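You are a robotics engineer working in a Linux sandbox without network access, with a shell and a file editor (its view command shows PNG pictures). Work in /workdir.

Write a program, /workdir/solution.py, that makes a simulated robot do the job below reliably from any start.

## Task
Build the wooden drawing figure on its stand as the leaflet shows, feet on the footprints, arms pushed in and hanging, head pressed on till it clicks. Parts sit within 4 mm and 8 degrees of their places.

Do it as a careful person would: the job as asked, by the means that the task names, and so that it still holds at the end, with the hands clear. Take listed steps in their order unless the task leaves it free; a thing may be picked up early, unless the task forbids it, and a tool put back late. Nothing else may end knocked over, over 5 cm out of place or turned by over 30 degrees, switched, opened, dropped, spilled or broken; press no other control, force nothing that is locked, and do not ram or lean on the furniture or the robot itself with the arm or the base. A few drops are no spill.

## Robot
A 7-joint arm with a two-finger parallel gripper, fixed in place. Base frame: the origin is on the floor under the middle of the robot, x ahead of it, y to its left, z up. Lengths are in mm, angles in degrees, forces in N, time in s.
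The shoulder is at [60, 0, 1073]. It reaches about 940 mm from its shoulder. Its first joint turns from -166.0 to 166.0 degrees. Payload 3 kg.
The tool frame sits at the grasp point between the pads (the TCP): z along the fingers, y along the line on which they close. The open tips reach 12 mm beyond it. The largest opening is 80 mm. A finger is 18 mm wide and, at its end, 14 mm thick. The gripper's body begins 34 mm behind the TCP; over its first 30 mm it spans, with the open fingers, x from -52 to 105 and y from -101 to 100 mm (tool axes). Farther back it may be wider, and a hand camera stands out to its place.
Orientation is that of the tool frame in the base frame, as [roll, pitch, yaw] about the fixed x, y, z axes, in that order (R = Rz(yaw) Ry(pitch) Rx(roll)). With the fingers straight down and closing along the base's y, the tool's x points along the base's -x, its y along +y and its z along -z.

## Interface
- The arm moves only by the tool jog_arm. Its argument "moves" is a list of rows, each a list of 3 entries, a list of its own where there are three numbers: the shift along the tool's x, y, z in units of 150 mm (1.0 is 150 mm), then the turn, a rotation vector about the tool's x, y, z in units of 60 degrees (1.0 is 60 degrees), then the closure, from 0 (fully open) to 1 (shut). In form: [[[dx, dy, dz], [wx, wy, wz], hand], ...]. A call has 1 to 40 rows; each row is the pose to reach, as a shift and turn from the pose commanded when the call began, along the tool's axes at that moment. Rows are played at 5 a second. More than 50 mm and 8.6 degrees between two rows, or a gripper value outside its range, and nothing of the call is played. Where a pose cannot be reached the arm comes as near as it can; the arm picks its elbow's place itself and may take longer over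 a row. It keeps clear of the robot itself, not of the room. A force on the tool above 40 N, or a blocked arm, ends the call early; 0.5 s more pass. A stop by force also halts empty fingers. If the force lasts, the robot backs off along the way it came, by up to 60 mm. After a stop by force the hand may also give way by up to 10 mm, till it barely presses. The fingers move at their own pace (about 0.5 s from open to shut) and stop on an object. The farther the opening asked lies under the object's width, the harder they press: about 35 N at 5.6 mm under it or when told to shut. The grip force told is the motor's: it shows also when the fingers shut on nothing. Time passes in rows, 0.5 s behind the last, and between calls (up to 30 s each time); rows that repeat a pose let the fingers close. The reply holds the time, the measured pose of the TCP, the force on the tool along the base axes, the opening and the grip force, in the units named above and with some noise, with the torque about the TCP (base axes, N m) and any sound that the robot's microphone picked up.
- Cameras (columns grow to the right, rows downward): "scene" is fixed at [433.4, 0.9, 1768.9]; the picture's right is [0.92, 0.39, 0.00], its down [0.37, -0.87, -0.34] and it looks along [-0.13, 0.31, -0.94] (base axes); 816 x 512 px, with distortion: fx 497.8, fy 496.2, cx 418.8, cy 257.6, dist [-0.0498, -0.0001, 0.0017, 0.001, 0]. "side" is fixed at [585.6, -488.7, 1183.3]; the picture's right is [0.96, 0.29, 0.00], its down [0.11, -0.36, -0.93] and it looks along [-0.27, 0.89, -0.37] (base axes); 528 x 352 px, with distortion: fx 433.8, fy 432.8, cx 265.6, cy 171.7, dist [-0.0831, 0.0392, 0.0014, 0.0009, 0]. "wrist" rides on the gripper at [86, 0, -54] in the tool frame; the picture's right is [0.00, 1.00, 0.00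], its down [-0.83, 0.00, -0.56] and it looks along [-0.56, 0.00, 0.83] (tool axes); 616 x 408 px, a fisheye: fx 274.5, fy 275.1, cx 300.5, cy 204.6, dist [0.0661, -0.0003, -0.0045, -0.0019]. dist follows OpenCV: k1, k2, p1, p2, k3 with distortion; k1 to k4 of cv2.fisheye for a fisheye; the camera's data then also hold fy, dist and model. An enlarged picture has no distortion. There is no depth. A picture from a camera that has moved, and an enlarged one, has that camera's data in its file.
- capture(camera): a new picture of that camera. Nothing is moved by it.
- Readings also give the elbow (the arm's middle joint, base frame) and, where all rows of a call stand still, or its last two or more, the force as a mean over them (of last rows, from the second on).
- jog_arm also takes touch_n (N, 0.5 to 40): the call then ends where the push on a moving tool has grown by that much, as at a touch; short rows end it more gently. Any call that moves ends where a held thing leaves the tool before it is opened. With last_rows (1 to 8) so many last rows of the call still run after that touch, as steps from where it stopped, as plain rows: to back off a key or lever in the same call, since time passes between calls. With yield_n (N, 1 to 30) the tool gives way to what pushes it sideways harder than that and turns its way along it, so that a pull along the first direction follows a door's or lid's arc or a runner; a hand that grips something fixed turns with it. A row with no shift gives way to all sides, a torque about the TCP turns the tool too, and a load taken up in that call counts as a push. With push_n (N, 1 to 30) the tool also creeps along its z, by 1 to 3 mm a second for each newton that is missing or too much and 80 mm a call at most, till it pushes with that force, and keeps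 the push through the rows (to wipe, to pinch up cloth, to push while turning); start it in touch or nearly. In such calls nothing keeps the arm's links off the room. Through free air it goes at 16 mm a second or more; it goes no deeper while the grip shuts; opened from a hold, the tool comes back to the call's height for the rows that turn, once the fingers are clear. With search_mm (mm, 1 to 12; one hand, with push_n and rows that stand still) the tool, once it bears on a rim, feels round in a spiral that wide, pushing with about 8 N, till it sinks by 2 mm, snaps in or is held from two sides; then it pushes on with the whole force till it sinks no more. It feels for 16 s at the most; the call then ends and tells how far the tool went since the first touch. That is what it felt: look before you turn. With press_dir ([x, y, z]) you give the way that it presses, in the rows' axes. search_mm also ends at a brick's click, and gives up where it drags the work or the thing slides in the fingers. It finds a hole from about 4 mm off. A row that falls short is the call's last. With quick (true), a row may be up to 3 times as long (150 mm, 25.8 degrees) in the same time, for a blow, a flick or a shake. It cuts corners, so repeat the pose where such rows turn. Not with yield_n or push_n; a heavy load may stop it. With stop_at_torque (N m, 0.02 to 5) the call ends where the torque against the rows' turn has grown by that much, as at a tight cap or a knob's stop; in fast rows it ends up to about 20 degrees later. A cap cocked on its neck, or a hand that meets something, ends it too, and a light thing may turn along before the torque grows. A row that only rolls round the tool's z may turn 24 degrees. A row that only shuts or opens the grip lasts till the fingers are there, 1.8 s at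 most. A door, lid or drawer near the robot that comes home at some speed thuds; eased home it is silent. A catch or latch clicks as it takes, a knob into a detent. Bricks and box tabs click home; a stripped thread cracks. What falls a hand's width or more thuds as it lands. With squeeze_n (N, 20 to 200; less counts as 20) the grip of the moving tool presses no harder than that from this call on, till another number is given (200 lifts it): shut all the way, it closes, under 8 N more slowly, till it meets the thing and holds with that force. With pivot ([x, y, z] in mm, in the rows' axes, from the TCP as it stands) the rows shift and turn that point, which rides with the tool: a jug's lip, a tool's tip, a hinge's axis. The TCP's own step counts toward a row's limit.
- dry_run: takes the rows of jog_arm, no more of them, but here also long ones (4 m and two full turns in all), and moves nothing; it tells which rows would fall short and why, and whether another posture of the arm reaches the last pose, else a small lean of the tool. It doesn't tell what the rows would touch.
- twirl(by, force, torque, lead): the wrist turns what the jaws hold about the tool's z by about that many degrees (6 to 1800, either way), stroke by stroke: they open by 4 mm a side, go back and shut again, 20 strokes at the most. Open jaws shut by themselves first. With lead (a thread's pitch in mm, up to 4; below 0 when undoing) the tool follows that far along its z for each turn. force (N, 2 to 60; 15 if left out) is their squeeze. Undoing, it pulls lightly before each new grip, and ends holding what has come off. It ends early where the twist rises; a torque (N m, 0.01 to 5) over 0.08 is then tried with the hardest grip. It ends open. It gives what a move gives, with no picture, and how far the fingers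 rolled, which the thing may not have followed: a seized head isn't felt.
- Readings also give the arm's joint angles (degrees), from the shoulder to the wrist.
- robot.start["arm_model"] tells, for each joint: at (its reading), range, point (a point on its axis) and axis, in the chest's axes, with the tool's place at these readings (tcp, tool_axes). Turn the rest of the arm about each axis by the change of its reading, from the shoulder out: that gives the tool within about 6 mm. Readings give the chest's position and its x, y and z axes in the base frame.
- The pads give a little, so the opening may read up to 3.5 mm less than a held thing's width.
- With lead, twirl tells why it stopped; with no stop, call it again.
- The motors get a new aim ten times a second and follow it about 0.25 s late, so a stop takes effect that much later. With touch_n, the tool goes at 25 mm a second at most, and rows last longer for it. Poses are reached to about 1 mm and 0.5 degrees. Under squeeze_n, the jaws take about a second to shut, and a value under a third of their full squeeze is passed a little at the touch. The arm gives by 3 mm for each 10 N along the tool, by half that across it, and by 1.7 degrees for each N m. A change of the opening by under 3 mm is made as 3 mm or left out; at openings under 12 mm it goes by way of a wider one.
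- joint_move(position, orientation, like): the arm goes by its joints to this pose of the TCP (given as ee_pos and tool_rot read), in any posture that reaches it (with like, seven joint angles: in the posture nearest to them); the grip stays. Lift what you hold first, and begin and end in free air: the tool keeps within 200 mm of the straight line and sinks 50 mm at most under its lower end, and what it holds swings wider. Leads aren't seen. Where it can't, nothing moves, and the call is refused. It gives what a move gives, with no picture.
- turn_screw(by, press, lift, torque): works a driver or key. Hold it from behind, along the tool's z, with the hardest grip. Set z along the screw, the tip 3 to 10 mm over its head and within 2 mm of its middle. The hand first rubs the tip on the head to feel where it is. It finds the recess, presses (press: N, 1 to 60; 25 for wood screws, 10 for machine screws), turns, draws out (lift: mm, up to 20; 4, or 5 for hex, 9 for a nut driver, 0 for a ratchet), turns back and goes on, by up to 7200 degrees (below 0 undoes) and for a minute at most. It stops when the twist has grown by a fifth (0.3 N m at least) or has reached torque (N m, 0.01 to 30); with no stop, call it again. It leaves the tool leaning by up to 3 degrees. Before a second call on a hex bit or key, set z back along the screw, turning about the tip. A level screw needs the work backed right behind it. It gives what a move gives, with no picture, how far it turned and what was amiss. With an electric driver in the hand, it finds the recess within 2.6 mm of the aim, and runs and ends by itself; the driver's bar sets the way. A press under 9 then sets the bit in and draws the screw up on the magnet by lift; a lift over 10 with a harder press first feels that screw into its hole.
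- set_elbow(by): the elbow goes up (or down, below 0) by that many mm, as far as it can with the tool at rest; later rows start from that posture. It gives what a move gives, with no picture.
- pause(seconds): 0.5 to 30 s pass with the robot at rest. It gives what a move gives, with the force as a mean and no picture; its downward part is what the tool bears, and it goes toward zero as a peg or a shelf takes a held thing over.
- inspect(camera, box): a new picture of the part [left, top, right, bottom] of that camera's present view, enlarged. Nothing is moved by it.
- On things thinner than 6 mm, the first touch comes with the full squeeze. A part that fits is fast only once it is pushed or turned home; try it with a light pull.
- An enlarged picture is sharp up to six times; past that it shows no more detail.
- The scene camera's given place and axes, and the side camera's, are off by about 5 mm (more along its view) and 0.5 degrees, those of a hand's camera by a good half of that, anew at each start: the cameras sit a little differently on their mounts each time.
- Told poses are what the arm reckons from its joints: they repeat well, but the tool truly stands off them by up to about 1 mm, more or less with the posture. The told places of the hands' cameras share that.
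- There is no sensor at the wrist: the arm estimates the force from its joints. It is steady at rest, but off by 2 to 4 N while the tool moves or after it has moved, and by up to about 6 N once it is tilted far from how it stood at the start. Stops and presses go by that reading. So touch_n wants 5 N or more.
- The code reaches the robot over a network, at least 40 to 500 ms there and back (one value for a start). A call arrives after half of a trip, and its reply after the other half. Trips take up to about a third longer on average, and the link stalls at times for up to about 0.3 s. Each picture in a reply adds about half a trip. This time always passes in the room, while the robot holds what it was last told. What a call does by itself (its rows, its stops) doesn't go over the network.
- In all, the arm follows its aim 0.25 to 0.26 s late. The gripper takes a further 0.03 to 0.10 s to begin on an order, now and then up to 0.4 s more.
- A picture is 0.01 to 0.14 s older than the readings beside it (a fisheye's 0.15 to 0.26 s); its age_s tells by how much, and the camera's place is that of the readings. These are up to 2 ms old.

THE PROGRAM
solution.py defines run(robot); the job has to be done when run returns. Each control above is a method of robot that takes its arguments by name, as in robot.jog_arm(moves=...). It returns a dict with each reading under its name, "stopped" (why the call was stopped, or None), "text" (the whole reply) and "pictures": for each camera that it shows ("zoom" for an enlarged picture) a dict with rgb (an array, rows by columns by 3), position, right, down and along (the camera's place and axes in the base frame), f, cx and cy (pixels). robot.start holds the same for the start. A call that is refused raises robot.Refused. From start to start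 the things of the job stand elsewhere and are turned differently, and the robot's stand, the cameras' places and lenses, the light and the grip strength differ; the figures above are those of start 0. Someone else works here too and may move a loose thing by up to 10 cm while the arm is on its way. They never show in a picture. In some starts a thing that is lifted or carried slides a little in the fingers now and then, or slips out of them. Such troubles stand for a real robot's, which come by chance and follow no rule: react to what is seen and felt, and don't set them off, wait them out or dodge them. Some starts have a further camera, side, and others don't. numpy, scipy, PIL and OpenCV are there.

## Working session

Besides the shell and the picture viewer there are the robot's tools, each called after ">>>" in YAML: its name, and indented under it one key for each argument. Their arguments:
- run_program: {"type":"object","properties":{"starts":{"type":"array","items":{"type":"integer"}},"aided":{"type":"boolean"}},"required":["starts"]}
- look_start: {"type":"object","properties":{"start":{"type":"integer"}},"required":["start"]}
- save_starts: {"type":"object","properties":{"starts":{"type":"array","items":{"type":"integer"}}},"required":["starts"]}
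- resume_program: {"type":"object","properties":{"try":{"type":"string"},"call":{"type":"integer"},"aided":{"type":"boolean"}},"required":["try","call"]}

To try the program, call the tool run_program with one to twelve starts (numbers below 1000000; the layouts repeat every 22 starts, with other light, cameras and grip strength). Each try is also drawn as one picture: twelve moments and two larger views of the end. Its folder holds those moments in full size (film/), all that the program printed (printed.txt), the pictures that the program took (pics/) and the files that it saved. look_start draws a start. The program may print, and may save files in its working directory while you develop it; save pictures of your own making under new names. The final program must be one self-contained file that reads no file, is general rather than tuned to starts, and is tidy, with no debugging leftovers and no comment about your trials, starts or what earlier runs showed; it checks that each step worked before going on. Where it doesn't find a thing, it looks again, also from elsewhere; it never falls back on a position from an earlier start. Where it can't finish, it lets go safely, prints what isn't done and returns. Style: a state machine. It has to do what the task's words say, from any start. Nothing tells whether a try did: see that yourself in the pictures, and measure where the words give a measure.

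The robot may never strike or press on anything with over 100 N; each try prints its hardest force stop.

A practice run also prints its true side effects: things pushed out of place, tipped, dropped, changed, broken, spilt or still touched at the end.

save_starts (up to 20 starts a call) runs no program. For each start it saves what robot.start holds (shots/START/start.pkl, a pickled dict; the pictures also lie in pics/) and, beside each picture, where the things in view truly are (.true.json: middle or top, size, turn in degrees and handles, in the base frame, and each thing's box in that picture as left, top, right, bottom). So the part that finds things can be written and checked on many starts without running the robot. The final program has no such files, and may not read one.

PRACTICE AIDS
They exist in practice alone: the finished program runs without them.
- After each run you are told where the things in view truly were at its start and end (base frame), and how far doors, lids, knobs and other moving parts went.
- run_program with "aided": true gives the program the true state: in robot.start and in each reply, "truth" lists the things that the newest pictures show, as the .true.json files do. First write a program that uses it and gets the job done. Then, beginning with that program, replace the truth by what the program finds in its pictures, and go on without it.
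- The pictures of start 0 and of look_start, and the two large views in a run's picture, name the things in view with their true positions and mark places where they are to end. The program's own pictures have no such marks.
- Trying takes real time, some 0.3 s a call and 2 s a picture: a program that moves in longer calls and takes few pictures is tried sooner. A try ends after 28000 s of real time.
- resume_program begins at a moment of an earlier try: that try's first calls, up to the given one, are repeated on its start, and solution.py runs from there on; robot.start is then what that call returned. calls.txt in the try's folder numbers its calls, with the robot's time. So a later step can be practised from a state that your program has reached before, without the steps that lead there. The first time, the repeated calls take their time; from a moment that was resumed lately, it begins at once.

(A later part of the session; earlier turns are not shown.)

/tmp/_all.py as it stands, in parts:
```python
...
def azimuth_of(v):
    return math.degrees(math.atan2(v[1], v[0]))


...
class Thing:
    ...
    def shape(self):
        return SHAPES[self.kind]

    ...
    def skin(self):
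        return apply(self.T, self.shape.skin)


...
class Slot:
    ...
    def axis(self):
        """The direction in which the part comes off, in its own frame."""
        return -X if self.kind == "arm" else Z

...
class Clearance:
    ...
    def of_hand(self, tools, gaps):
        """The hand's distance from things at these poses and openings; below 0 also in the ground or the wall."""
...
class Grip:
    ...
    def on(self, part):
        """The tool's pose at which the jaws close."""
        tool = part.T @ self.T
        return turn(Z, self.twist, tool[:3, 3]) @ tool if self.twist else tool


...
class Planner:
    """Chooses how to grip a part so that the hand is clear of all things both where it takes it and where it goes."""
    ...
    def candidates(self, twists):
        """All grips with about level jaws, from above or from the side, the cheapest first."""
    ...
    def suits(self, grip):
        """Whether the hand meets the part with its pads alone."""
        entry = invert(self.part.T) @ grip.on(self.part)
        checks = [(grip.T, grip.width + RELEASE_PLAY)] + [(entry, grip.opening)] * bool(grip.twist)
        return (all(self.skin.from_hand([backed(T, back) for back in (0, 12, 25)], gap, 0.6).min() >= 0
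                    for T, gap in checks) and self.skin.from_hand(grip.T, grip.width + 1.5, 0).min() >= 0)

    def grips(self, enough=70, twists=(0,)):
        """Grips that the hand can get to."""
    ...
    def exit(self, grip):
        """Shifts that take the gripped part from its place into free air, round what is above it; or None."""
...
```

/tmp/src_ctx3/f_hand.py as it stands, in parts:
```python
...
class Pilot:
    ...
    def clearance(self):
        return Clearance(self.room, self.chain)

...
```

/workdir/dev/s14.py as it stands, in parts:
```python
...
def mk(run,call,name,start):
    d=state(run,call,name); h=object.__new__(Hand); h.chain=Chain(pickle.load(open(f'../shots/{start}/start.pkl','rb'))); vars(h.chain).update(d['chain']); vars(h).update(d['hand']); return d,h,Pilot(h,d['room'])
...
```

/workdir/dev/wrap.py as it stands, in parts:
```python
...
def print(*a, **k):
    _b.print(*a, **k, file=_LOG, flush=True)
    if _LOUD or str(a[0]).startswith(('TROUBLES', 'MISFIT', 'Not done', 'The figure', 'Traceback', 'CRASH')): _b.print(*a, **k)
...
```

View /workdir/runs/038_start28/film/09_838s.png

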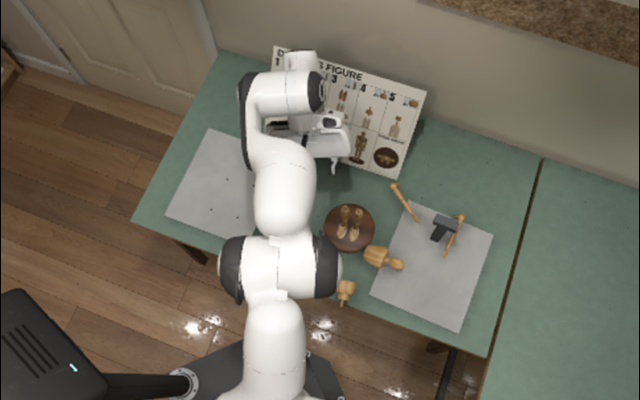

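```bash
cd /workdir; awk '/^\[9[0-9]\|/{f=1} f{print} /^\[23[0-9]\|/{exit}' runs/038_start26/log.txt | cut -c1-260 | head -70; ls runs/038_start26/*.xz | xargs -n1 basename | tr '\n' ' ' | cut -c1-700; cat dev/s23.py
```

```text
[91|107s|106] choose
  PLAN left lower leg tilt 88 cost 1.43 | z 74.1 open 21/37 tw 0 | pick lean 38 | place lean 50 from -178 cam down spin 0 | exit [ 0.  0. 50.]
[91|107s|117] approach
    loose lower leg   n1 sup 0.85/103 d [-0.6 -0.3 -0. ] [0.  0.1 1.1]
    loose lower leg   n2 sup 0.87/380 d [ 1.   0.  -1.5] [-0.6 -0.3 -0.7]
[99|127s|127] take
[104|135s|131] carry
      heard thud call 108
      stopped the held thing left the tool; the commanded pose is now the measured one [-0.3, -3.4, 0.9]
  TROUBLE carry: the part slipped out of the fingers
[108|142s|137] recover
[109|144s|138] choose
[109|144s|138] survey
    parts [('thigh', [640, 251, 791], 0), ('thigh', [680, 305, 791], 0), ('waist ball', [728, 388, 761], 21), ('lower leg', [570, 302, 799], 0), ('lower leg', [724, 23, 750], 89)] strays 1366
[131|168s|161] choose
  PLAN right lower leg tilt 0 cost 20.00 | z 74.5 open 21/37 tw 0 | pick lean 0 | place lean 0 from -100 cam - spin 0 | exit [ 0.  0. 50.]
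[131|168s|164] approach
    loose lower leg   n1 sup 0.82/60 d [ 0.1 -0.3 -0. ] [ 0.  -0.  -0.8]
    loose lower leg   n2 sup 0.86/320 d [ 0.3  0.1 -0.3] [ 0.1  0.2 -0.4]
[138|184s|172] take
[143|191s|176] carry
[146|196s|179] check_hold
    held  lower leg   sup 0.93/248 d [-0.2 -1.6 -0.7] [-1.2  0.4  0.9] gap 19.2
[149|199s|182] align
    sights h 55 [([0, 0, 0], 1.0)]
    prints n1 sup 0.98/353 d [ 0.2 -0.  -0. ] [0. 0. 0.]
    sights h 32 [([13, 27, 0], 1.0), ([-40, 20, 0], 1.0)]
    held  lower leg   sup 0.90/286 d [0.5 0.3 4.7] [ 1.5 -0.6 -1.3] gap 18.0
    prints n3 sup 0.98/1053 d [ 0.   0.  -0.1] [ 0.  0. -0.]
[164|212s|197] set_on
    hover err [0.14, -0.21, -0.0] hop [0. 0. 0.]
    press 7 -> h -0.1 F [0.4, -0.4, 1.8] gap 18.0
[168|218s|203] release
[171|223s|205] check
    built right lower leg n2 sup 0.84/441 vs drawn [-1.1 -0.6 -0.4] [-0.1  0.1  0.7]
[184|241s|216] choose
  TROUBLE choose: the lower leg cannot be gripped where it is
[184|241s|217] recover
[185|243s|217] choose
[185|243s|217] survey
    parts [('thigh', [640, 251, 791], 0), ('thigh', [679, 303, 791], 0), ('lower leg', [724, 22, 751], 88), ('head', [726, -234, 763], 80)] strays 980
[210|272s|241] choose
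  TROUBLE choose: the lower leg cannot be gripped where it is
[210|272s|241] recover
[211|278s|243] choose
[211|278s|243] survey
    parts [('thigh', [640, 250, 791], 0), ('head', [726, -235, 763], 75), ('lower leg', [725, 22, 751], 88), ('thigh', [679, 304, 791], 0)] strays 1424
[237|308s|267] choose
s0002_recover.xz s0042_choose.xz s0042_survey.xz s0065_choose.xz s0065_survey.xz s0091_approach.xz s0091_choose.xz s0108_recover.xz s0109_choose.xz s0109_survey.xz s0131_approach.xz s0131_choose.xz s0146_check_hold.xz s0149_align.xz s0164_set_on.xz s0171_check.xz s0184_choose.xz s0184_recover.xz s0185_choose.xz s0185_survey.xz s0210_choose.xz s0210_recover.xz s0211_choose.xz s0211_survey.xz s0237_choose.xz s0237_recover.xz s0238_choose.xz s0238_survey.xz s0262_choose.xz s0262_recover.xz s0263_choose.xz s0263_survey.xz s0288_choose.xz s0288_recover.xz s0289_choose.xz s0289_survey.xz s0315_choose.xz s0315_recover.xz s0316_choose.xz s0316_survey.xz s0340_choose.xz s0340_recover.xz s0341_choose.
from s14 import *
d,h,P=mk('037_start14',420,'choose',14); room=d['room']; part=[p for p in room.loose if p.kind=='chest block'][0]
print(part.T[:3,3],azimuth_of(part.T[:3,0]),room.hanger.T[:3,3],azimuth_of(room.hanger.T[:3,0]),len(room.clutter),room.leaflet.T[:3,3],azimuth_of(room.leaflet.T[:3,0]))
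pl=Planner(room,h.chain,part); c=pl.candidates((0,)); tools=np.array([g.on(part) for g in c]); gaps=np.array([g.opening for g in c])
sp=pl.clearance.of_hand(tools,gaps); print(len(c),(sp>=0).sum(),[(sp>=-k).sum() for k in (1,2,3,5)])
rows=[i for i in np.flatnonzero(sp>=0) if pl.suits(c[i])]; print(len(rows))
for i in rows[:25]:
    w=[[round(float(pl.clearance.of_hand(t,gaps[i])[0])) for t in approach(tools[i],o)] for o in (0,1)]
    print(c[i].width,c[i].opening,'z %.0f lean %.0f from %.0f'%(c[i].T[2,3],lean_of(tools[i]),azimuth_of(-tools[i][:3,2])),'cam %.1f'%tools[i][2,0],w,h.chain.postures(tools[i],lambda q:np.zeros(len(q)))[1])
g=pl.grips(); print(len(g),[pl.exit(x) is not None for x in g])
print([(x.width,round(float(lean_of(x.on(part))))) for x in g])
i=rows[2]; q,s=h.chain.postures(tools[i],lambda q: 9*ramp(pl.clearance.of_links(q),25,0)); print(q,s,h.chain.low,h.chain.high)
for t in approach(tools[i][None],False)[::2]:
    p,ok=h.chain.solve(t,q,ease=False,steps=10); print(p,ok,pl.clearance.of_links(p))
x=g[0]; start=x.on(part); ts=np.array([moved(start,Z*z) for z in range(0,181,20)])
print(pl.clearance.of_hand(ts,x.width),pl.clearance.of_load(ts@invert(x.T),part.shape),h.chain.solve(ts,[x.q]*len(ts),ease=False,steps=15)[1],x.q)
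```

View /workdir/runs/038_start26/film.png

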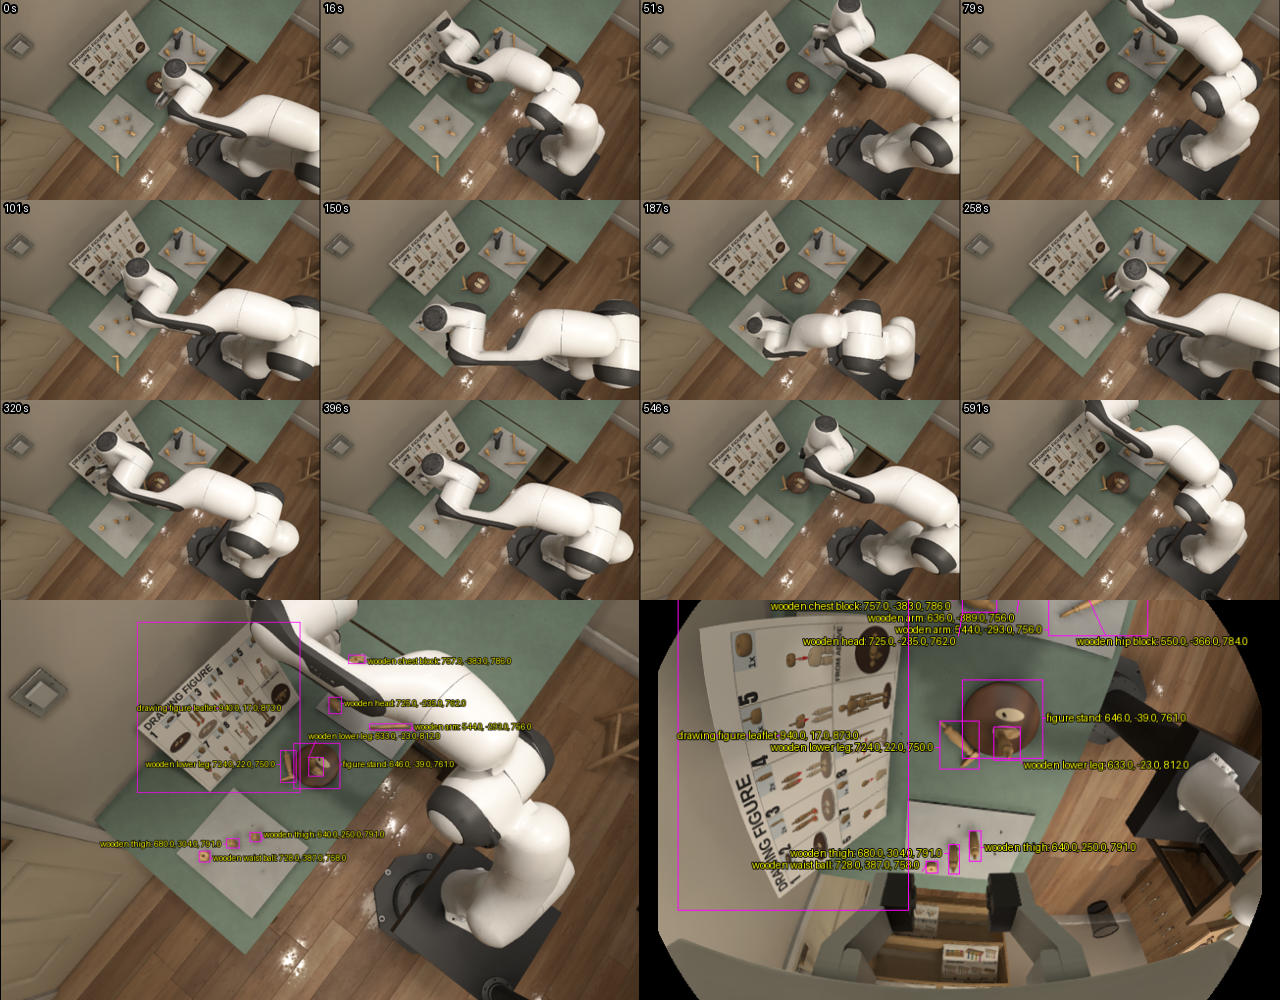

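```bash
cd /workdir/dev; ls ../shots | tr '\n' ' '; cat > s25.py <<'E'
from s14 import *
import time
d,h,P=mk('038_start26',210,'choose',4); room=d['room']; part=[p for p in room.loose if p.kind=='lower leg'][0]
room.slack=2
print(part.T.round(2),'stand',room.stand.T[:3,3],room.stand.shape.high,'leaflet',room.leaflet.T[:3,3],azimuth_of(room.leaflet.T[:3,0]),len(room.clutter))
c=room.clutter; near=c[np.linalg.norm(c-part.middle,axis=1)<200]; print(len(near),near.min(0),near.max(0))
for kill in (0,1):
  if kill: room.clutter=room.clutter[:0]
  pl=Planner(room,h.chain,part)
  for tw in ((0,),(15,-15,30,-30,45,-45)):
    c=pl.candidates(tw); tools=np.array([g.on(part) for g in c]); gaps=np.array([g.opening for g in c])
    sp=pl.clearance.of_hand(tools,gaps); print(len(c),(sp>=0).sum(),[(sp>=-k).sum() for k in (1,2,3,5)])
    rows=[i for i in np.flatnonzero(sp>=0) if pl.suits(c[i])]; print('suit',len(rows))
    g=pl.grips(25,tw); print('grips',len(g),[pl.exit(x) is not None for x in g[:20]])
import matplotlib; matplotlib.use('Agg'); import matplotlib.pyplot as plt
plt.figure(figsize=(8,8)); plt.plot(*near[:,:2].T,'r.',ms=2); plt.plot(*part.skin[:,:2].T,'b.',ms=1); plt.plot(*room.stand.skin[:,:2].T,'k.',ms=1); plt.plot(*room.leaflet.skin[:,:2].T,'g.',ms=1);plt.plot(*room.built['right lower leg'].skin[:,:2].T,'c.',ms=1); plt.axis('equal'); plt.xlim(550,950); plt.ylim(-200,200); plt.savefig('/tmp/m.png',dpi=80)
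E
python3 s25.py
```

```text
0 1 10 11 12 13 14 15 2 3 4 5 6 7 8 9 [[ -0.04  -0.63   0.77 678.26]
 [ -0.    -0.77  -0.63  44.83]
 [  1.    -0.03   0.03 749.29]
 [  0.     0.     0.     1.  ]] stand [646.32 -38.39 761.65] [72. 72. 20.] leaflet [847.19  24.14 739.81] -92.36212572008185 6
1 [691.21   4.79 793.75] [691.21   4.79 793.75]
46 46 [np.int64(46), np.int64(46), np.int64(46), np.int64(46)]
suit 0
grips 0 []
276 124 [np.int64(139), np.int64(142), np.int64(144), np.int64(165)]
suit 0
grips 0 []
46 46 [np.int64(46), np.int64(46), np.int64(46), np.int64(46)]
suit 0
grips 0 []
276 134 [np.int64(147), np.int64(150), np.int64(152), np.int64(167)]
suit 0
grips 0 []Traceback (most recent call last):
  File "/workdir/dev/s25.py", line 15, in <module>
    import matplotlib; matplotlib.use('Agg'); import matplotlib.pyplot as plt
    ^^^^^^^^^^^^^^^^^
ModuleNotFoundError: No module named 'matplotlib'
```

```bash
cd /workdir; cat src/a_head.py
```

```text
"""Builds the wooden drawing figure on its stand.

Things are found and measured by matching their known outlines to pictures of the hand camera. A state machine
then takes the parts in the leaflet's order: look, grip, measure the part in the hand, put it on, check it.
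Lengths are in mm, angles in degrees, forces in N. A pose is a 4 x 4 matrix, in the base frame unless named otherwise.
"""
import copy
import math
from collections import Counter
from dataclasses import dataclass, replace
from itertools import product

import cv2
import numpy as np
from scipy import ndimage
from scipy.spatial import ConvexHull, cKDTree
from scipy.spatial.transform import Rotation

X, Y, Z = np.eye(3)


# ---------------------------------------------------------------------------------------------------- geometry

def unit(v):
    return np.asarray(v, float) / np.linalg.norm(v)


def heading(azimuth):
    return np.array([math.cos(math.radians(azimuth)), math.sin(math.radians(azimuth)), 0.0])


def azimuth_of(v):
    return math.degrees(math.atan2(v[1], v[0]))


def angle_between(a, b):
    return math.degrees(math.acos(np.clip(unit(a) @ unit(b), -1, 1)))


def pose(p=(0, 0, 0), R=np.eye(3)):
    T = np.eye(4)
    T[:3, :3], T[:3, 3] = R, p
    return T


def shift(x=0.0, y=0.0, z=0.0):
    return pose((x, y, z))


def moved(T, by):
    return pose(by) @ T


def turn(axis, degrees, about=(0, 0, 0)):
    R = Rotation.from_rotvec(np.multiply(axis, degrees), degrees=True).as_matrix()
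    return pose(about - R @ about, R)


def axes(z, x):
    """The rotation with this z axis whose x axis is nearest to x."""
    z = unit(z)
    x = unit(x - z * (x @ z))
    return np.column_stack([x, np.cross(z, x), z])


def apply(T, points):
    """Points moved by a pose, or by each of several poses."""
    moved_points = np.asarray(points, float) @ np.swapaxes(T[..., :3, :3], -1, -2)
    return moved_points + (T[:3, 3] if T.ndim == 2 else T[:, None, :3, 3])


def invert(T):
    return pose(-T[:3, :3].T @ T[:3, 3], T[:3, :3].T)


def rotation_vector(R):
    return Rotation.from_matrix(R).as_rotvec(degrees=True)


def backed(tools, distance):
    return tools @ shift(z=-distance)


def line(start, end, step=8):
    """The poses on a straight way, with the end's attitude."""
    way = (start - end)[:3, 3]
    return np.array([moved(end, way * share) for share in np.linspace(1, 0, int(np.linalg.norm(way) / step) + 2)])


def ring(axis, radius, count):
    """Shifts all round, square to an axis."""
    return [axes(axis, unit((1, 2, 3))) @ heading(360 * i / count) * radius for i in range(count)]


def grid(*ticks):
    return np.stack(np.meshgrid(*ticks, indexing="ij"), -1).reshape(-1, len(ticks))


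def box(low, high):
    return grid(*zip(low, high)).astype(float)


def lathe(*rings, at=(0, 0, 0)):
    """Points of a convex turned body; a ring is (z, radius) or (z, half width along x, half width along y)."""
    a = np.linspace(0, 2 * np.pi, 40, endpoint=False)
    return np.vstack([np.column_stack([r[1] * np.cos(a), r[-1] * np.sin(a), np.full(len(a), r[0])])
                      for r in rings]) + at


def peg(root, tip):
    return lathe((root, 3.5), (tip - 1.7, 3.5), (tip, 2.35))


class Shape:
    """A body made of convex pieces, in its own frame."""

    def __init__(self, *pieces, cell=3.0):
        self.pieces = pieces
        self.corners = np.vstack(pieces)
        self.low, self.high = self.corners.min(0), self.corners.max(0)
        self.middle = (self.low + self.high) / 2
        self.radius = np.linalg.norm(self.corners - self.middle, axis=1).max()
        self.faces = [ConvexHull(p, qhull_options="QJ").equations for p in pieces]
        cells = grid(*[np.arange(m - cell * n, m + cell * n + 1, cell)
                       for m, n in zip(self.middle, np.ceil((self.high - self.middle) / cell) + 3)])
        depth, normal = self.distance(cells)
        self.inside = cells[depth < 0]
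        self.around = cells[(depth > 1.5 * cell) & (depth < 3 * cell)]
        near = np.abs(depth) < cell * 0.6
        self.skin = cells[near] - depth[near, None] * normal[near]

    def distance(self, points):
        """How far points lie outside the body (about), and the outward direction there."""
        depth, normal = np.full(len(points), np.inf), np.zeros((len(points), 3))
        for faces in self.faces:
            gaps = points @ faces[:, :3].T + faces[:, 3]
            face, gap = gaps.argmax(1), gaps.max(1)
            nearer = gap < depth
            depth[nearer], normal[nearer] = gap[nearer], faces[face[nearer], :3]
        return depth, normal


@dataclass(eq=False)
class Thing:
    kind: str
    T: np.ndarray

    @property
    def shape(self):
        return SHAPES[self.kind]

    @property
    def middle(self):
        return apply(self.T, self.shape.middle)

    @property
    def corners(self):
        return apply(self.T, self.shape.corners)

    @property
    def pieces(self):
        return [apply(self.T, p) for p in self.shape.pieces]

    @property
    def skin(self):
        return apply(self.T, self.shape.skin)


# ---------------------------------------------------------------------------------------------------- the kit
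# A part's frame: the origin in the mouth of its hole, z up as built, toes towards -y. An arm's origin is in its
# shoulder ball, with the peg along x. The stand's origin is on its top, between the pins.

HALF_FOOT = np.array([[7.9, 10.6, 0], [10.1, -19.1, 0], [5.2, -34.6, 0], [6.5, 10.7, 11], [8.6, -6.4, 10.2],
                      [9.4, -20.8, 6.9], [5.5, -34.5, 4.9]])
SHAPES = {
    "lower leg": Shape(np.vstack([HALF_FOOT, HALF_FOOT * [-1, 1, 1]]),
                       lathe((10.5, 5), (13.1, 7.1), (16.7, 8), (19.1, 7.5), (21.2, 6.5)),
                       lathe((21.2, 6.7), (40, 8.85), (59.5, 10.5), (71, 9.3)),
                       lathe((70.5, 7.6), (72.4, 8.7), (77.8, 9.45), (81.2, 8.95), (83.9, 7.1)), peg(83.9, 100)),
    "thigh": Shape(lathe((0, 9.3), (20, 11.2), (44.7, 12.5), (56.7, 10.5)),
                   lathe((56.7, 8.4), (60.3, 10.1), (63.6, 10.45), (67.7, 9.55), (70.8, 7.2)), peg(70.8, 84.9)),
    "hip block": Shape(lathe((0, 26.5), (3, 28.95), (11.1, 29.4), (24.1, 26.85), (31.6, 23.15), (33.8, 20.2))
                       * [1, 0.62, 1], peg(33.8, 70)),
    "waist ball": Shape(lathe((0, 14.65), (5, 16.55), (9, 17), (13, 16.55), (18, 14.55))),
    "chest block": Shape(lathe((0, 20.7), (19, 27), (40.2, 30.9), (53.5, 30.6), (58.6, 26), (62.8, 6.4))
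                         * [1, 0.6, 1], peg(62, 73.8)),
    "head": Shape(lathe((0, 7.52), (11, 7.52)),
                  lathe((11, 7.55), (15, 11), (23.8, 14.15), (34, 15.5), (43, 14.3), (49.6, 10.45), (52.6, 4.8))),
    "arm": Shape(lathe(*[(11 * math.sin(a), 11 * math.cos(a)) for a in np.linspace(-1.4, 1.4, 11)]),
                 peg(8, 27)[:, [2, 0, 1]],
                 lathe((-8, 7.4), (-21.6, 8.3), (-56, 6.5)), lathe((-56, 6.4), (-67, 6.7), (-80, 6), (-108, 4.1)),
                 lathe((-108, 3, 4.5), (-117.3, 3.7, 8.7), (-128, 2.9, 6.4), (-132, 0.9, 2.2))),
    "stand": Shape(lathe((-22, 72), (0, 72)), *[lathe((0, 3), (20, 3), at=(x, 0, 0)) for x in (-17, 17)], cell=5),
    "board": Shape(box((-130, -150, -9), (130, 150, 0)), cell=8),
    "hanger": Shape(box((-12, -12, 0), (12, 12, 128)), box((-30.5, -12, 128), (30.5, 12, 152)), cell=4),
    "leaflet": Shape(np.vstack([box((-210, 0, 0), (210, 4, 0)), box((-210, 189, 265), (210, 193, 265))]), cell=12),
}
FOOTPRINTS = [lathe((0, 12.1, 26.1), at=(x, -12, 0)) for x in (-17, 17)]
ROUND = ("thigh", "waist ball", "head")
# The ways a part can rest: what points up then, and the step in degrees at which its heading is tried.
RESTING = {
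    "lower leg": [(Z, 15), ((1, 0.15, 0), 12), ((-1, 0.15, 0), 12), (-Y, 12)],
    "thigh": [(Z, 360), ((1, 0, -0.03), 12)],
    "hip block": [(Z, 15), (Y, 15)],
    "waist ball": [(Z, 360), ((0.5, 0, 0.87), 45), (X, 30)],
    "chest block": [(Z, 15), ((0, 1, 0.1), 15)],
    "head": [((0.97, 0, 0.22), 15), (Z, 360)],
    "arm": [((-0.25, 0.97, 0), 8), ((-0.25, -0.97, 0), 8), (X, 8)],
}
HANGER_ON_BOARD = shift(-20, 75)
BOARD_PINS = np.vstack([lathe((3, 3), (9, 3), at=(x, y, 0))[::10]
                        for x, y in ((-3, 14), (75, 23), (-8, -86), (71, -81))])


@dataclass
class Site:
    """Where a part may be gripped: a height on its axis and its width there. The jaws may have any heading round the
    axis unless `spins` are given (at 0 they close along y), and are square to it unless `skew` says otherwise."""
    height: float
    width: float
    cost: float = 0
    spins: tuple = ()
    skew: float = 0


GRIP_SITES = {
    "lower leg": [Site(69, 21), Site(56, 21.5, 0.1), Site(42, 19.5, 0.5), Site(93, 7, 1.5)],
    "thigh": [Site(52, 25), Site(43, 25.5), Site(28, 24.5, 0.4), Site(79, 7, 1.5)],
    "hip block": [Site(47, 7), Site(58, 7, 0.3), Site(16, 37, 0.4, (0, 180)), Site(14, 59, 1, (90, 270))],
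    "waist ball": [Site(9, 34)],
    "chest block": [Site(44, 37, 0, (0, 180)), Site(32, 37, 0.5, (0, 180)), Site(44, 62, 0.6, (90, 270)),
                    Site(69, 7, 2)],
    "head": [Site(33, 31), *[Site(32, 35, 1, skew=a) for a in (-25, 25)],
             *[Site(31, 41, 2, skew=a) for a in (-45, 45)], Site(26.3, 54, 4, skew=90)],
    "arm": [Site(-30, 17, 0.3), Site(-44, 16), Site(-55, 14.5), Site(-66, 13.5), Site(-76, 13.5, 0.15),
            Site(-88, 12.5, 0.5), Site(-100, 11, 1.2)],
}


@dataclass(eq=False)
class Slot:
    """A place in the figure: its pose on the stand, the slots whose pegs or holes take it, and the way in."""
    name: str
    kind: str
    T: np.ndarray
    carriers: tuple
    travel: float

    @property
    def axis(self):
        """The direction in which the part comes off, in its own frame."""
        return -X if self.kind == "arm" else Z

    @property
    def joint(self):
        """The point of the part that meets its carrier first: its peg's tip or its hole's mouth."""
        return 27 * X if self.kind == "arm" else 0 * Z


SIDES = {"right": -1, "left": 1}
STEPS = [
    [Slot(f"{side} lower leg", "lower leg", shift(17 * s), (), 20) for side, s in SIDES.items()],
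    [Slot(f"{side} thigh", "thigh", shift(17 * s, 0, 84), (f"{side} lower leg",), 16) for side, s in SIDES.items()],
    [Slot("hip block", "hip block", shift(z=155), ("right thigh", "left thigh"), 14)],
    [Slot("waist ball", "waist ball", shift(z=189), ("hip block",), 36)],
    [Slot("chest block", "chest block", shift(z=207), ("hip block",), 18)],
    [Slot("head", "head", shift(z=269), ("chest block",), 12)],
    [Slot(f"{side} arm", "arm", shift(42 * s, 0, 252.9) @ turn(Z, 90 + 90 * s), ("chest block",), 16)
     for side, s in SIDES.items()],
]
SLOTS = {slot.name: slot for step in STEPS for slot in step}

NOMINAL_TABLE_HEIGHT = 741
TALLEST_THING = 280
TRANSIT_MARGIN = 18
RELEASE_PLAY = 8
TWIST_PLAY = 4
LAST_LOOK = 45
BACK_OFF = 75
EMPTY_GAP = 2
FINGER_REACH = 11.5
CAMERA = pose((86, 0, -54), axes((-0.5624, 0, 0.8269), Y))
START_HEIGHT = 1150
GOOD_SUPPORT = 0.6
LEAST_SUPPORT = 0.35
MOST_SETBACKS = 10
```

```bash
cd /workdir; cat src/d_find.py src/e_tell.py
```

```text
# ---------------------------------------------------------------------------------------------------- finding things

class Field:
    """How much the cells of a block of the room show a colour in the views: 1 fully, -1 not at all, 0 unseen.

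    In a strict field a cell must show the colour in all views that tell, and two must tell.
    """

    def __init__(self, views, centre, radius, reach, cell, strict=False):
        self.views, self.cell, self.strict = views, cell, strict
        count = math.ceil((radius + reach) / cell) + 1
        self.side = 2 * count + 1
        self.cells = grid(*[np.arange(-count, count + 1) * cell] * 2) + centre[:2]
        self.inner = np.linalg.norm(self.cells - centre[:2], axis=1) <= radius
        self.layers = {}

    def layer(self, colour, height):
        level = round(height / self.cell * 2) if not self.strict else 2 * round(height / self.cell)
        if (colour, level) not in self.layers:
            points = np.column_stack([self.cells, np.full(len(self.cells), level * self.cell / 2)])
            values = np.array([v.sample(v.colour_map(colour), v.project(points), np.nan) for v in self.views])
            telling = np.sum(~np.isnan(values), 0)
            value = np.fmin.reduce(values, 0) if self.strict else np.nansum(values, 0) / np.maximum(telling, 1)
            self.layers[colour, level] = np.where(telling > self.strict, 2 * value - 1, 0).astype(np.float32)
        return self.layers[colour, level]

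    def score(self, probes, T, places):
        """The weighted agreement with probes (points, colour, weight) of a body at T, shifted onto each place."""
        total = np.zeros(len(places), np.float32)
        for points, colour, weight in probes:
            for x, y, z in apply(T, points):
                offset = round(x / self.cell) * self.side + round(y / self.cell)
                total += self.layer(colour, z)[places + offset] * (weight / len(points))
        return total

    def search(self, probes, attitudes, where, least, count=1, apart=20):
        """The best poses with a score of `least` or more, from the attitudes shifted onto the cells `where`."""
        places = np.flatnonzero(where & self.inner)
        scores = np.array([self.score(probes, T, places) for T in attitudes])
        found = []
        while len(found) < count and scores.size and scores.max() >= least:
            which, place = np.unravel_index(scores.argmax(), scores.shape)
            found.append(moved(attitudes[which], np.r_[self.cells[places[place]], 0]))
            alike = [np.trace(T[:3, :3].T @ attitudes[which][:3, :3]) > 1.5 or apart > 100 for T in attitudes]
            near = np.linalg.norm(self.cells[places] - self.cells[places[place]], axis=1) < apart
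            scores[np.ix_(alike, near)] = -np.inf
        return found


def headings(height, step, span=360):
    return [shift(z=height) @ turn(Z, yaw) for yaw in np.arange(0, span, step)]


def standing_doubt(along, about):
    return doubt((along, along, 0.5), (0.05, 0.05, about))


def some(points, count):
    return points[np.random.default_rng(0).permutation(len(points))[:count]]


def find_stand(views, table_height, centre, radius):
    """The stand, as a brown disc with two pale footprints on the green table; or None."""
    field = Field(views, centre, radius, 100, 5)
    prints = grid((-17, 17), (-30, -20, -10, 0, 8), (0,))
    probes = [(lathe((0, 48), (0, 63))[::3], brown, 0.4), (prints, brown, -0.3), (lathe((-22, 95))[::2], green, 0.3)]
    top = table_height + 22
    discs = field.score(probes[::2], shift(z=top), np.flatnonzero(field.inner))
    likely = np.zeros(len(field.cells), bool)
    likely[field.inner] = discs > max(0.3, discs.max() - 0.15)
    for T in field.search(probes, headings(top, 8), likely, 0.5):
        disc = fit_pose(views, SHAPES["stand"].pieces[:1], T, standing_doubt(6, 0.1), (10, 5, 3), brown)
        fits = [fit_pose(views, FOOTPRINTS, disc.T @ turn(Z, yaw), standing_doubt(1.5, 8), (4, 3, 2), cream)
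                for yaw in (0, 180)]
        return Thing("stand", max(fits, key=lambda fit: fit.support).T)
    return None


def find_leaflet(views, table_height, centre):
    """The leaflet, as a pale leaning sheet with green table before it and at both sides; or None."""
    field = Field(views, centre, 450, 330, 10)
    top = SHAPES["leaflet"].pieces[0][-1] * [0, 1, 1]
    face = np.vstack([grid((-195, -100, 0, 100, 195), (0,), (0,)) + top * share for share in (0.05, 0.25, 0.5)])
    probes = [(face, green, -0.2), (face, grey, 0.2), (grid(np.linspace(-190, 190, 9), (-18,), (0,)), green, 0.3),
              (grid((-235, 235), (-10, 15, 40), (0,)), green, 0.3)]
    for T in field.search(probes, headings(table_height, 4), field.inner, 0.55):
        fit = fit_pose(views, SHAPES["leaflet"].pieces, T, standing_doubt(15, 4), (20, 10, 5, 3), grey, step=10)
        return Thing("leaflet", fit.T)
    return None


def find_boards(views, table_height, centre, radius, leaflet):
    """The grey boards that the parts are laid out on."""
    field = Field(views, centre, radius, 230, 10)
    rim = np.array([p for p in grid(np.linspace(-1, 1, 5), np.linspace(-1, 1, 5), (0,)) if np.abs(p).max() == 1])
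    probes = [(np.vstack([rim * [115, 135, 0], rim * [60, 70, 0]]), grey, 0.55), (rim * [146, 166, 0], grey, -0.25),
              (rim * [146, 166, 0], green, 0.2)]
    before_leaflet = (field.cells - leaflet.T[:2, 3]) @ leaflet.T[:2, 1] < 0
    attitudes = [T @ turn(Z, azimuth_of(leaflet.T[:3, 0]) - 90) for T in headings(table_height + 9, 4, 180)]
    poses = field.search(probes, attitudes, before_leaflet, 0.55, 2, 250)
    fits = [fit_pose(views, SHAPES["board"].pieces, T, standing_doubt(15, 5), (20, 10, 4, 2), grey, step=10)
            for T in poses]
    return [Thing("board", fit.T) for fit in fits if fit.support > LEAST_SUPPORT]


def find_hanger(views, board):
    """The dark T that is fixed to one of the boards; or None."""
    fits = [fit_pose(views, SHAPES["hanger"].pieces, board.T @ turn(Z, yaw) @ HANGER_ON_BOARD, standing_doubt(5, 4),
                     (10, 6, 4, 2, 1), dark) for yaw in (0, 180)]
    best = max(fits, key=lambda fit: fit.support)
    return Thing("hanger", best.T) if best.support > LEAST_SUPPORT else None


class TableTop:
    """Where the table is."""

    def __init__(self, views, table_height, centre, things):
        field = Field(views, centre, 900, 0, 8)
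        self.corner, self.cell = field.cells[0], field.cell
        top = field.layer(green, table_height) > 0
        for thing in things:
            local = apply(invert(thing.T), np.column_stack([field.cells, np.zeros(len(top))]))
            top |= np.all(np.abs(local[:, :2]) < thing.shape.high[:2], 1)
        top = top.reshape(field.side, -1)
        self.plain = ndimage.distance_transform_edt(top) * self.cell
        top = ndimage.binary_fill_holes(ndimage.binary_closing(ndimage.binary_opening(top), iterations=3))
        self.inland = (ndimage.distance_transform_edt(top) - ndimage.distance_transform_edt(~top)) * self.cell

    def cells(self, points):
        index = np.rint((points[:, :2] - self.corner) / self.cell).astype(int)
        return tuple(np.clip(index, 0, len(self.inland) - 1).T)

    def depth(self, points):
        """How far within the table's edge points lie."""
        return self.inland[self.cells(points)]

    def smooth_round(self, points):
        """How far round points the top shows no seam or mark."""
        return self.plain[self.cells(points)]


def parts_map(view, room):
    """Where a view shows the parts' wood; not a number where they would be hidden or like what is behind them."""
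    likeness = wood(view.rgb)
    pixels = grid(*[np.arange(0, n, 4) + 1.5 for n in view.size[::-1]])[:, ::-1]
    beside = room.table.depth(view.on_plane(pixels, room.table_height)) < 10
    beside = cv2.resize(beside.reshape(-(-view.size[::-1] // 4)).astype(np.uint8), view.size, None, 0, 0, 0) > 0
    woody = beside | view.silhouette(room.leaflet.pieces + room.stand.pieces, 3)
    woody |= view.silhouette([piece for part in room.built.values() for piece in part.pieces], 3)
    hiding = view.silhouette(room.hanger.pieces, 2) if room.hanger else False
    return np.where(view.covered | (woody & (likeness > 0.1)) | (hiding & (likeness < 0.5)), np.nan, likeness)


def resting_attitudes(kind, up, step, height):
    """The part at rest in this way on a top of this height, at all headings, with its middle over the origin."""
    shape = SHAPES[kind]
    T = pose(R=axes(up, X if abs(unit(up)[0]) < 0.4 else Z).T)
    middle = apply(T, shape.middle)
    T = moved(T, [-middle[0], -middle[1], -apply(T, shape.corners)[:, 2].min()])
    return [heading_pose @ T for heading_pose in headings(height, step)]


def hiding_masks(views, thing, others):
    """For each view, where the hand or things nearer to the camera hide this thing."""
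    masks = []
    for view in views:
        camera = view.T[:3, 3]
        nearer = [o for o in others if np.linalg.norm(o.middle - camera) < np.linalg.norm(thing.middle - camera)]
        masks.append(view.covered | view.silhouette([piece for o in nearer for piece in o.pieces], 2))
    return masks


def wood_share(views, thing):
    """How much of a part's silhouettes shows wood."""
    values = np.concatenate([view.colour_map(wood)[view.silhouette(thing.pieces)] for view in views])
    values = values[~np.isnan(values)]
    return values.mean() if len(values) else 0.0


def overlap(a, b):
    return np.mean(b.shape.distance(apply(invert(b.T) @ a.T, some(a.shape.inside, 150)))[0] < 0)


def settle(part, room):
    """Sets a part upright if it nearly is, and down on what lies under it."""
    if angle_between(part.T[:3, 2], Z) < (13 if part.kind == "waist ball" else 5):
        part.T = pose(part.middle, axes(Z, part.T[:3, 0])) @ pose(-part.shape.middle)
    part.T = moved(part.T, -Z * np.clip(np.min(part.corners[:, 2] - room.ground(part.corners)), -3, 3))


def shows_strays(view, room):
    """Whether a view shows bright wood where no part is known to be."""
    mm = view.scale(view.on_plane(view.centre[None], room.table_height)[0])
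    known = view.silhouette([piece for part in room.loose for piece in part.pieces], round(5 * mm))
    bright = view.rgb[..., 0] > 0.62 * np.median(view.rgb[..., 1])
    strays = ndimage.binary_opening((parts_map(view, room) > 0.6) & bright & ~known, iterations=math.ceil(2.5 * mm))
    return strays.sum() > 120 * mm ** 2


def find_parts(views, room, centre, radius, wanted):
    """The loose parts round a place, at most so many of each kind as `wanted` lists, and the wood left unexplained.

    The room is carved down to the cells that are wood in all views. Each way of resting that fits there is moved
    onto the pictures' edges, and those that meet them best are kept.
    """
    for view in views:
        view.maps[wood] = parts_map(view, room)
    field = Field(views, centre, radius, 95, 3, strict=True)
    heights = room.table_height + np.arange(6, 130, 3)
    solid = np.array([field.layer(wood, z) > 0.2 for z in heights]) & (room.table.depth(field.cells) > -25)
    where = ndimage.binary_dilation(solid[:14].any(0).reshape(field.side, -1), iterations=2).ravel()
    hanger = [room.hanger] if room.hanger else []
    tops = {room.table_height, room.table_height + 9}
    if np.linalg.norm(room.stand.T[:2, 3] - centre[:2]) < radius:
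        tops.add(room.stand.T[2, 3])
    candidates = []
    for kind in set(wanted):
        shape = SHAPES[kind]
        probes = [(some(shape.inside, 50), wood, 0.65), (some(shape.around, 40), wood, -0.35)]
        for up, step in RESTING[kind]:
            attitudes = [T for top in tops for T in resting_attitudes(kind, up, step, top)]
            for T in field.search(probes, attitudes, where, 0.3, 5):
                part = Thing(kind, T)
                hidden = hiding_masks(views, part, hanger)
                fit = fit_pose(views, shape.pieces, T, doubt(5, 12), (7, 4, 2, 1), hidden=hidden, step=4)
                part.T = fit.T
                if fit.support > 0.4 and abs(np.min(part.corners[:, 2] - room.ground(part.corners))) < 6:
                    candidates.append((fit.support + wood_share(views, part), part))
    parts = []
    for quality, part in sorted(candidates, key=lambda c: -c[0]):
        room_left = sum(other.kind == part.kind for other in parts) < wanted.count(part.kind)
        if quality > 1.5 and room_left and all(max(overlap(part, o), overlap(o, part)) < 0.15 for o in parts):
            parts.append(part)
    for part in parts:
        hidden = hiding_masks(views, part, parts + hanger)
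        part.T = fit_pose(views, part.shape.pieces, part.T, doubt(3, 6), (2, 1), hidden=hidden, step=3).T
        settle(part, room)
    level, cell = np.nonzero(ndimage.binary_erosion(solid.reshape(len(solid), field.side, -1)).reshape(solid.shape))
    left = np.column_stack([field.cells[cell], heights[level]])
    for thing in parts + list(room.built.values()) + room.fixtures():
        left = left[cKDTree(thing.skin).query(left)[0] > 22]
    return parts, left


# ---------------------------------------------------------------------------------------------------- measuring

FINE = (4, 2, 1, 0.5, 0.5)
WIDE = (12, 7, 4, 2, 1, 0.5)


def best_fit(fit_from, guess, other_guesses, rivals=()):
    """The best fit from a guess and its rivals and, if that is poor, from other guesses; repeated while it gains."""
    fits = [fit_from(T, FINE) for T in [guess, *rivals]]
    if max(fit.support for fit in fits) < GOOD_SUPPORT:
        fits += [fit_from(T, WIDE) for T in [guess, *rivals, *other_guesses]]
    fit = max(fits, key=lambda fit: fit.support * fit.seen ** 0.7 * (1.05 if fit is fits[0] else 1))
    while (again := fit_from(fit.T, FINE)).support > fit.support + 0.03:
        fit = again
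    return fit


def rolled(part):
    """The poses that an arm may be mistaken for: only its peg tells them apart."""
    return [part.T @ turn(Z, roll) for roll in (45, 90, 135, 180, -135, -90, -45)] if part.kind == "arm" else []


def reconcile(groups, room):
    """Takes out the arm's small errors: shifts each group of views till all agree on where the figure is."""
    names = [name for name, part in room.built.items() if part.kind != "arm"]
    pieces = [piece for name in names for piece in Thing(SLOTS[name].kind, room.drawn(name)).pieces]
    joint = fit_pose(sum(groups, []), pieces, np.eye(4), doubt(3, 0.3), FINE).T
    for group in groups:
        own = fit_pose(group, pieces, joint, doubt(1.5, 0.01), FINE).T
        for view in group:
            view.T = moved(view.T, (joint - own)[:3, 3])


def masks_of(views, things):
    """For each view, where the hand or one of these things is."""
    pieces = [piece for thing in things for piece in thing.pieces]
    return [view.covered | view.silhouette(pieces, 3) for view in views]


def measure_loose(views, room, part):
    """The fit of a loose part near where it was last seen."""
    upright = part.T[2, 2] > 0.999
    weight = doubt((4, 4, 0.7 if len(views) > 1 else 0.05), (0.1, 0.1, 5) if upright else (0.5, 0.5, 5))
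    hidden = hiding_masks(views, part, room.parts() + [room.hanger] * bool(room.hanger))
    return best_fit(lambda T, reaches: fit_pose(views, part.shape.pieces, T, weight, reaches, hidden=hidden),
                    part.T, [], rolled(part))


def measure_held(view, room, tool, part):
    """The fit of the part in the jaws, which may have slid, turned or rolled between the pads."""
    axis, pivot = part.T[:3, 2], apply(invert(part.T), tool[:3, 3]) * Z
    weight = doubt((1.5, 1, 1.5), (1, 3, 1), tool[:3, :3])
    weight[3:, 3:] = np.linalg.inv(np.linalg.inv(weight[3:, 3:]) + 6 ** 2 * np.outer(axis, axis))
    slid = [moved(turn(tool[:3, 1], angle, tool[:3, 3]) @ part.T, -Z * drop)
            for angle in (0, 12, -12, 25, -25, 40, -40) for drop in (0, 9)]
    hidden = masks_of([view], room.parts())
    return best_fit(lambda T, reaches: fit_pose([view], part.shape.pieces, T, weight, (*reaches, 0.5), hidden=hidden,
                                                step=3, pivot=pivot), part.T, slid[1:], rolled(part))


def measure_built(views, room, slot, turning=True):
    """The fit of a built part, which may stand out of its seat or, if `turning`, be turned about its peg."""
    part = room.built[slot.name]
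    free = slot.axis ** 2 * (turning and slot.kind not in ROUND)
    weight = doubt((3, 3, 3), (1 if slot.kind == "arm" else 0.1) + 10 * free, part.T[:3, :3])
    hidden = masks_of(views, [other for other in room.parts() + [room.hanger] if other and other is not part])
    turned = [part.T @ turn(slot.axis, a) for a in (15, -15, 30, -30, 50, -50, 75, -75)] if free.any() else []
    return best_fit(lambda T, reaches: fit_pose(views, part.shape.pieces, T, weight, reaches, hidden=hidden,
                                                pivot=np.zeros(3)), part.T, turned, [room.seat(slot)] * turning)


def measure_lean(view, room):
    """The fit of the chest, which gives way sideways as the figure leans."""
    chest, weight = room.built["chest block"], doubt((6, 6, 0.4), (0.3, 0.3, 1.5))
    hidden = masks_of([view], [part for part in room.parts() if part is not chest])
    return best_fit(lambda T, reaches: fit_pose([view], chest.shape.pieces, T, weight, reaches, hidden=hidden),
                    chest.T, [moved(chest.T, by) for by in ring(Z, 6, 6)])


def measure_footprints(views, room):
    """The fit of the stand, by what shows of its footprints."""
    hidden, weight = masks_of(views, room.parts()), doubt((3, 3, 0.7), (0.01, 0.01, 0.05))
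    return best_fit(lambda T, reaches: fit_pose(views, FOOTPRINTS, T, weight, reaches, cream, hidden), room.stand.T, [])


def find_figure(views, room):
    """The pose of the stand, with what is built on it, after it may have been moved; or None."""
    stand = find_stand(views, room.table_height, room.stand.T[:3, 3], 150)
    if not stand or not room.built:
        return stand and stand.T
    pieces = [apply(invert(room.stand.T), piece) for part in room.built.values() for piece in part.pieces]
    upright, weight = pose(stand.T[:3, 3], room.stand.T[:3, :3]), doubt((3, 3, 0.01), (0.001, 0.001, 10))
    upright[2, 3] = room.stand.T[2, 3]
    fit = best_fit(lambda T, reaches: fit_pose(views, pieces, T, weight, reaches), upright,
                   [upright @ turn(Z, yaw) for yaw in range(20, 360, 20)])
    if fit.support > LEAST_SUPPORT:
        return fit.T
    return stand.T if np.linalg.norm((stand.T - room.stand.T)[:2, 3]) > 4 else room.stand.T
```

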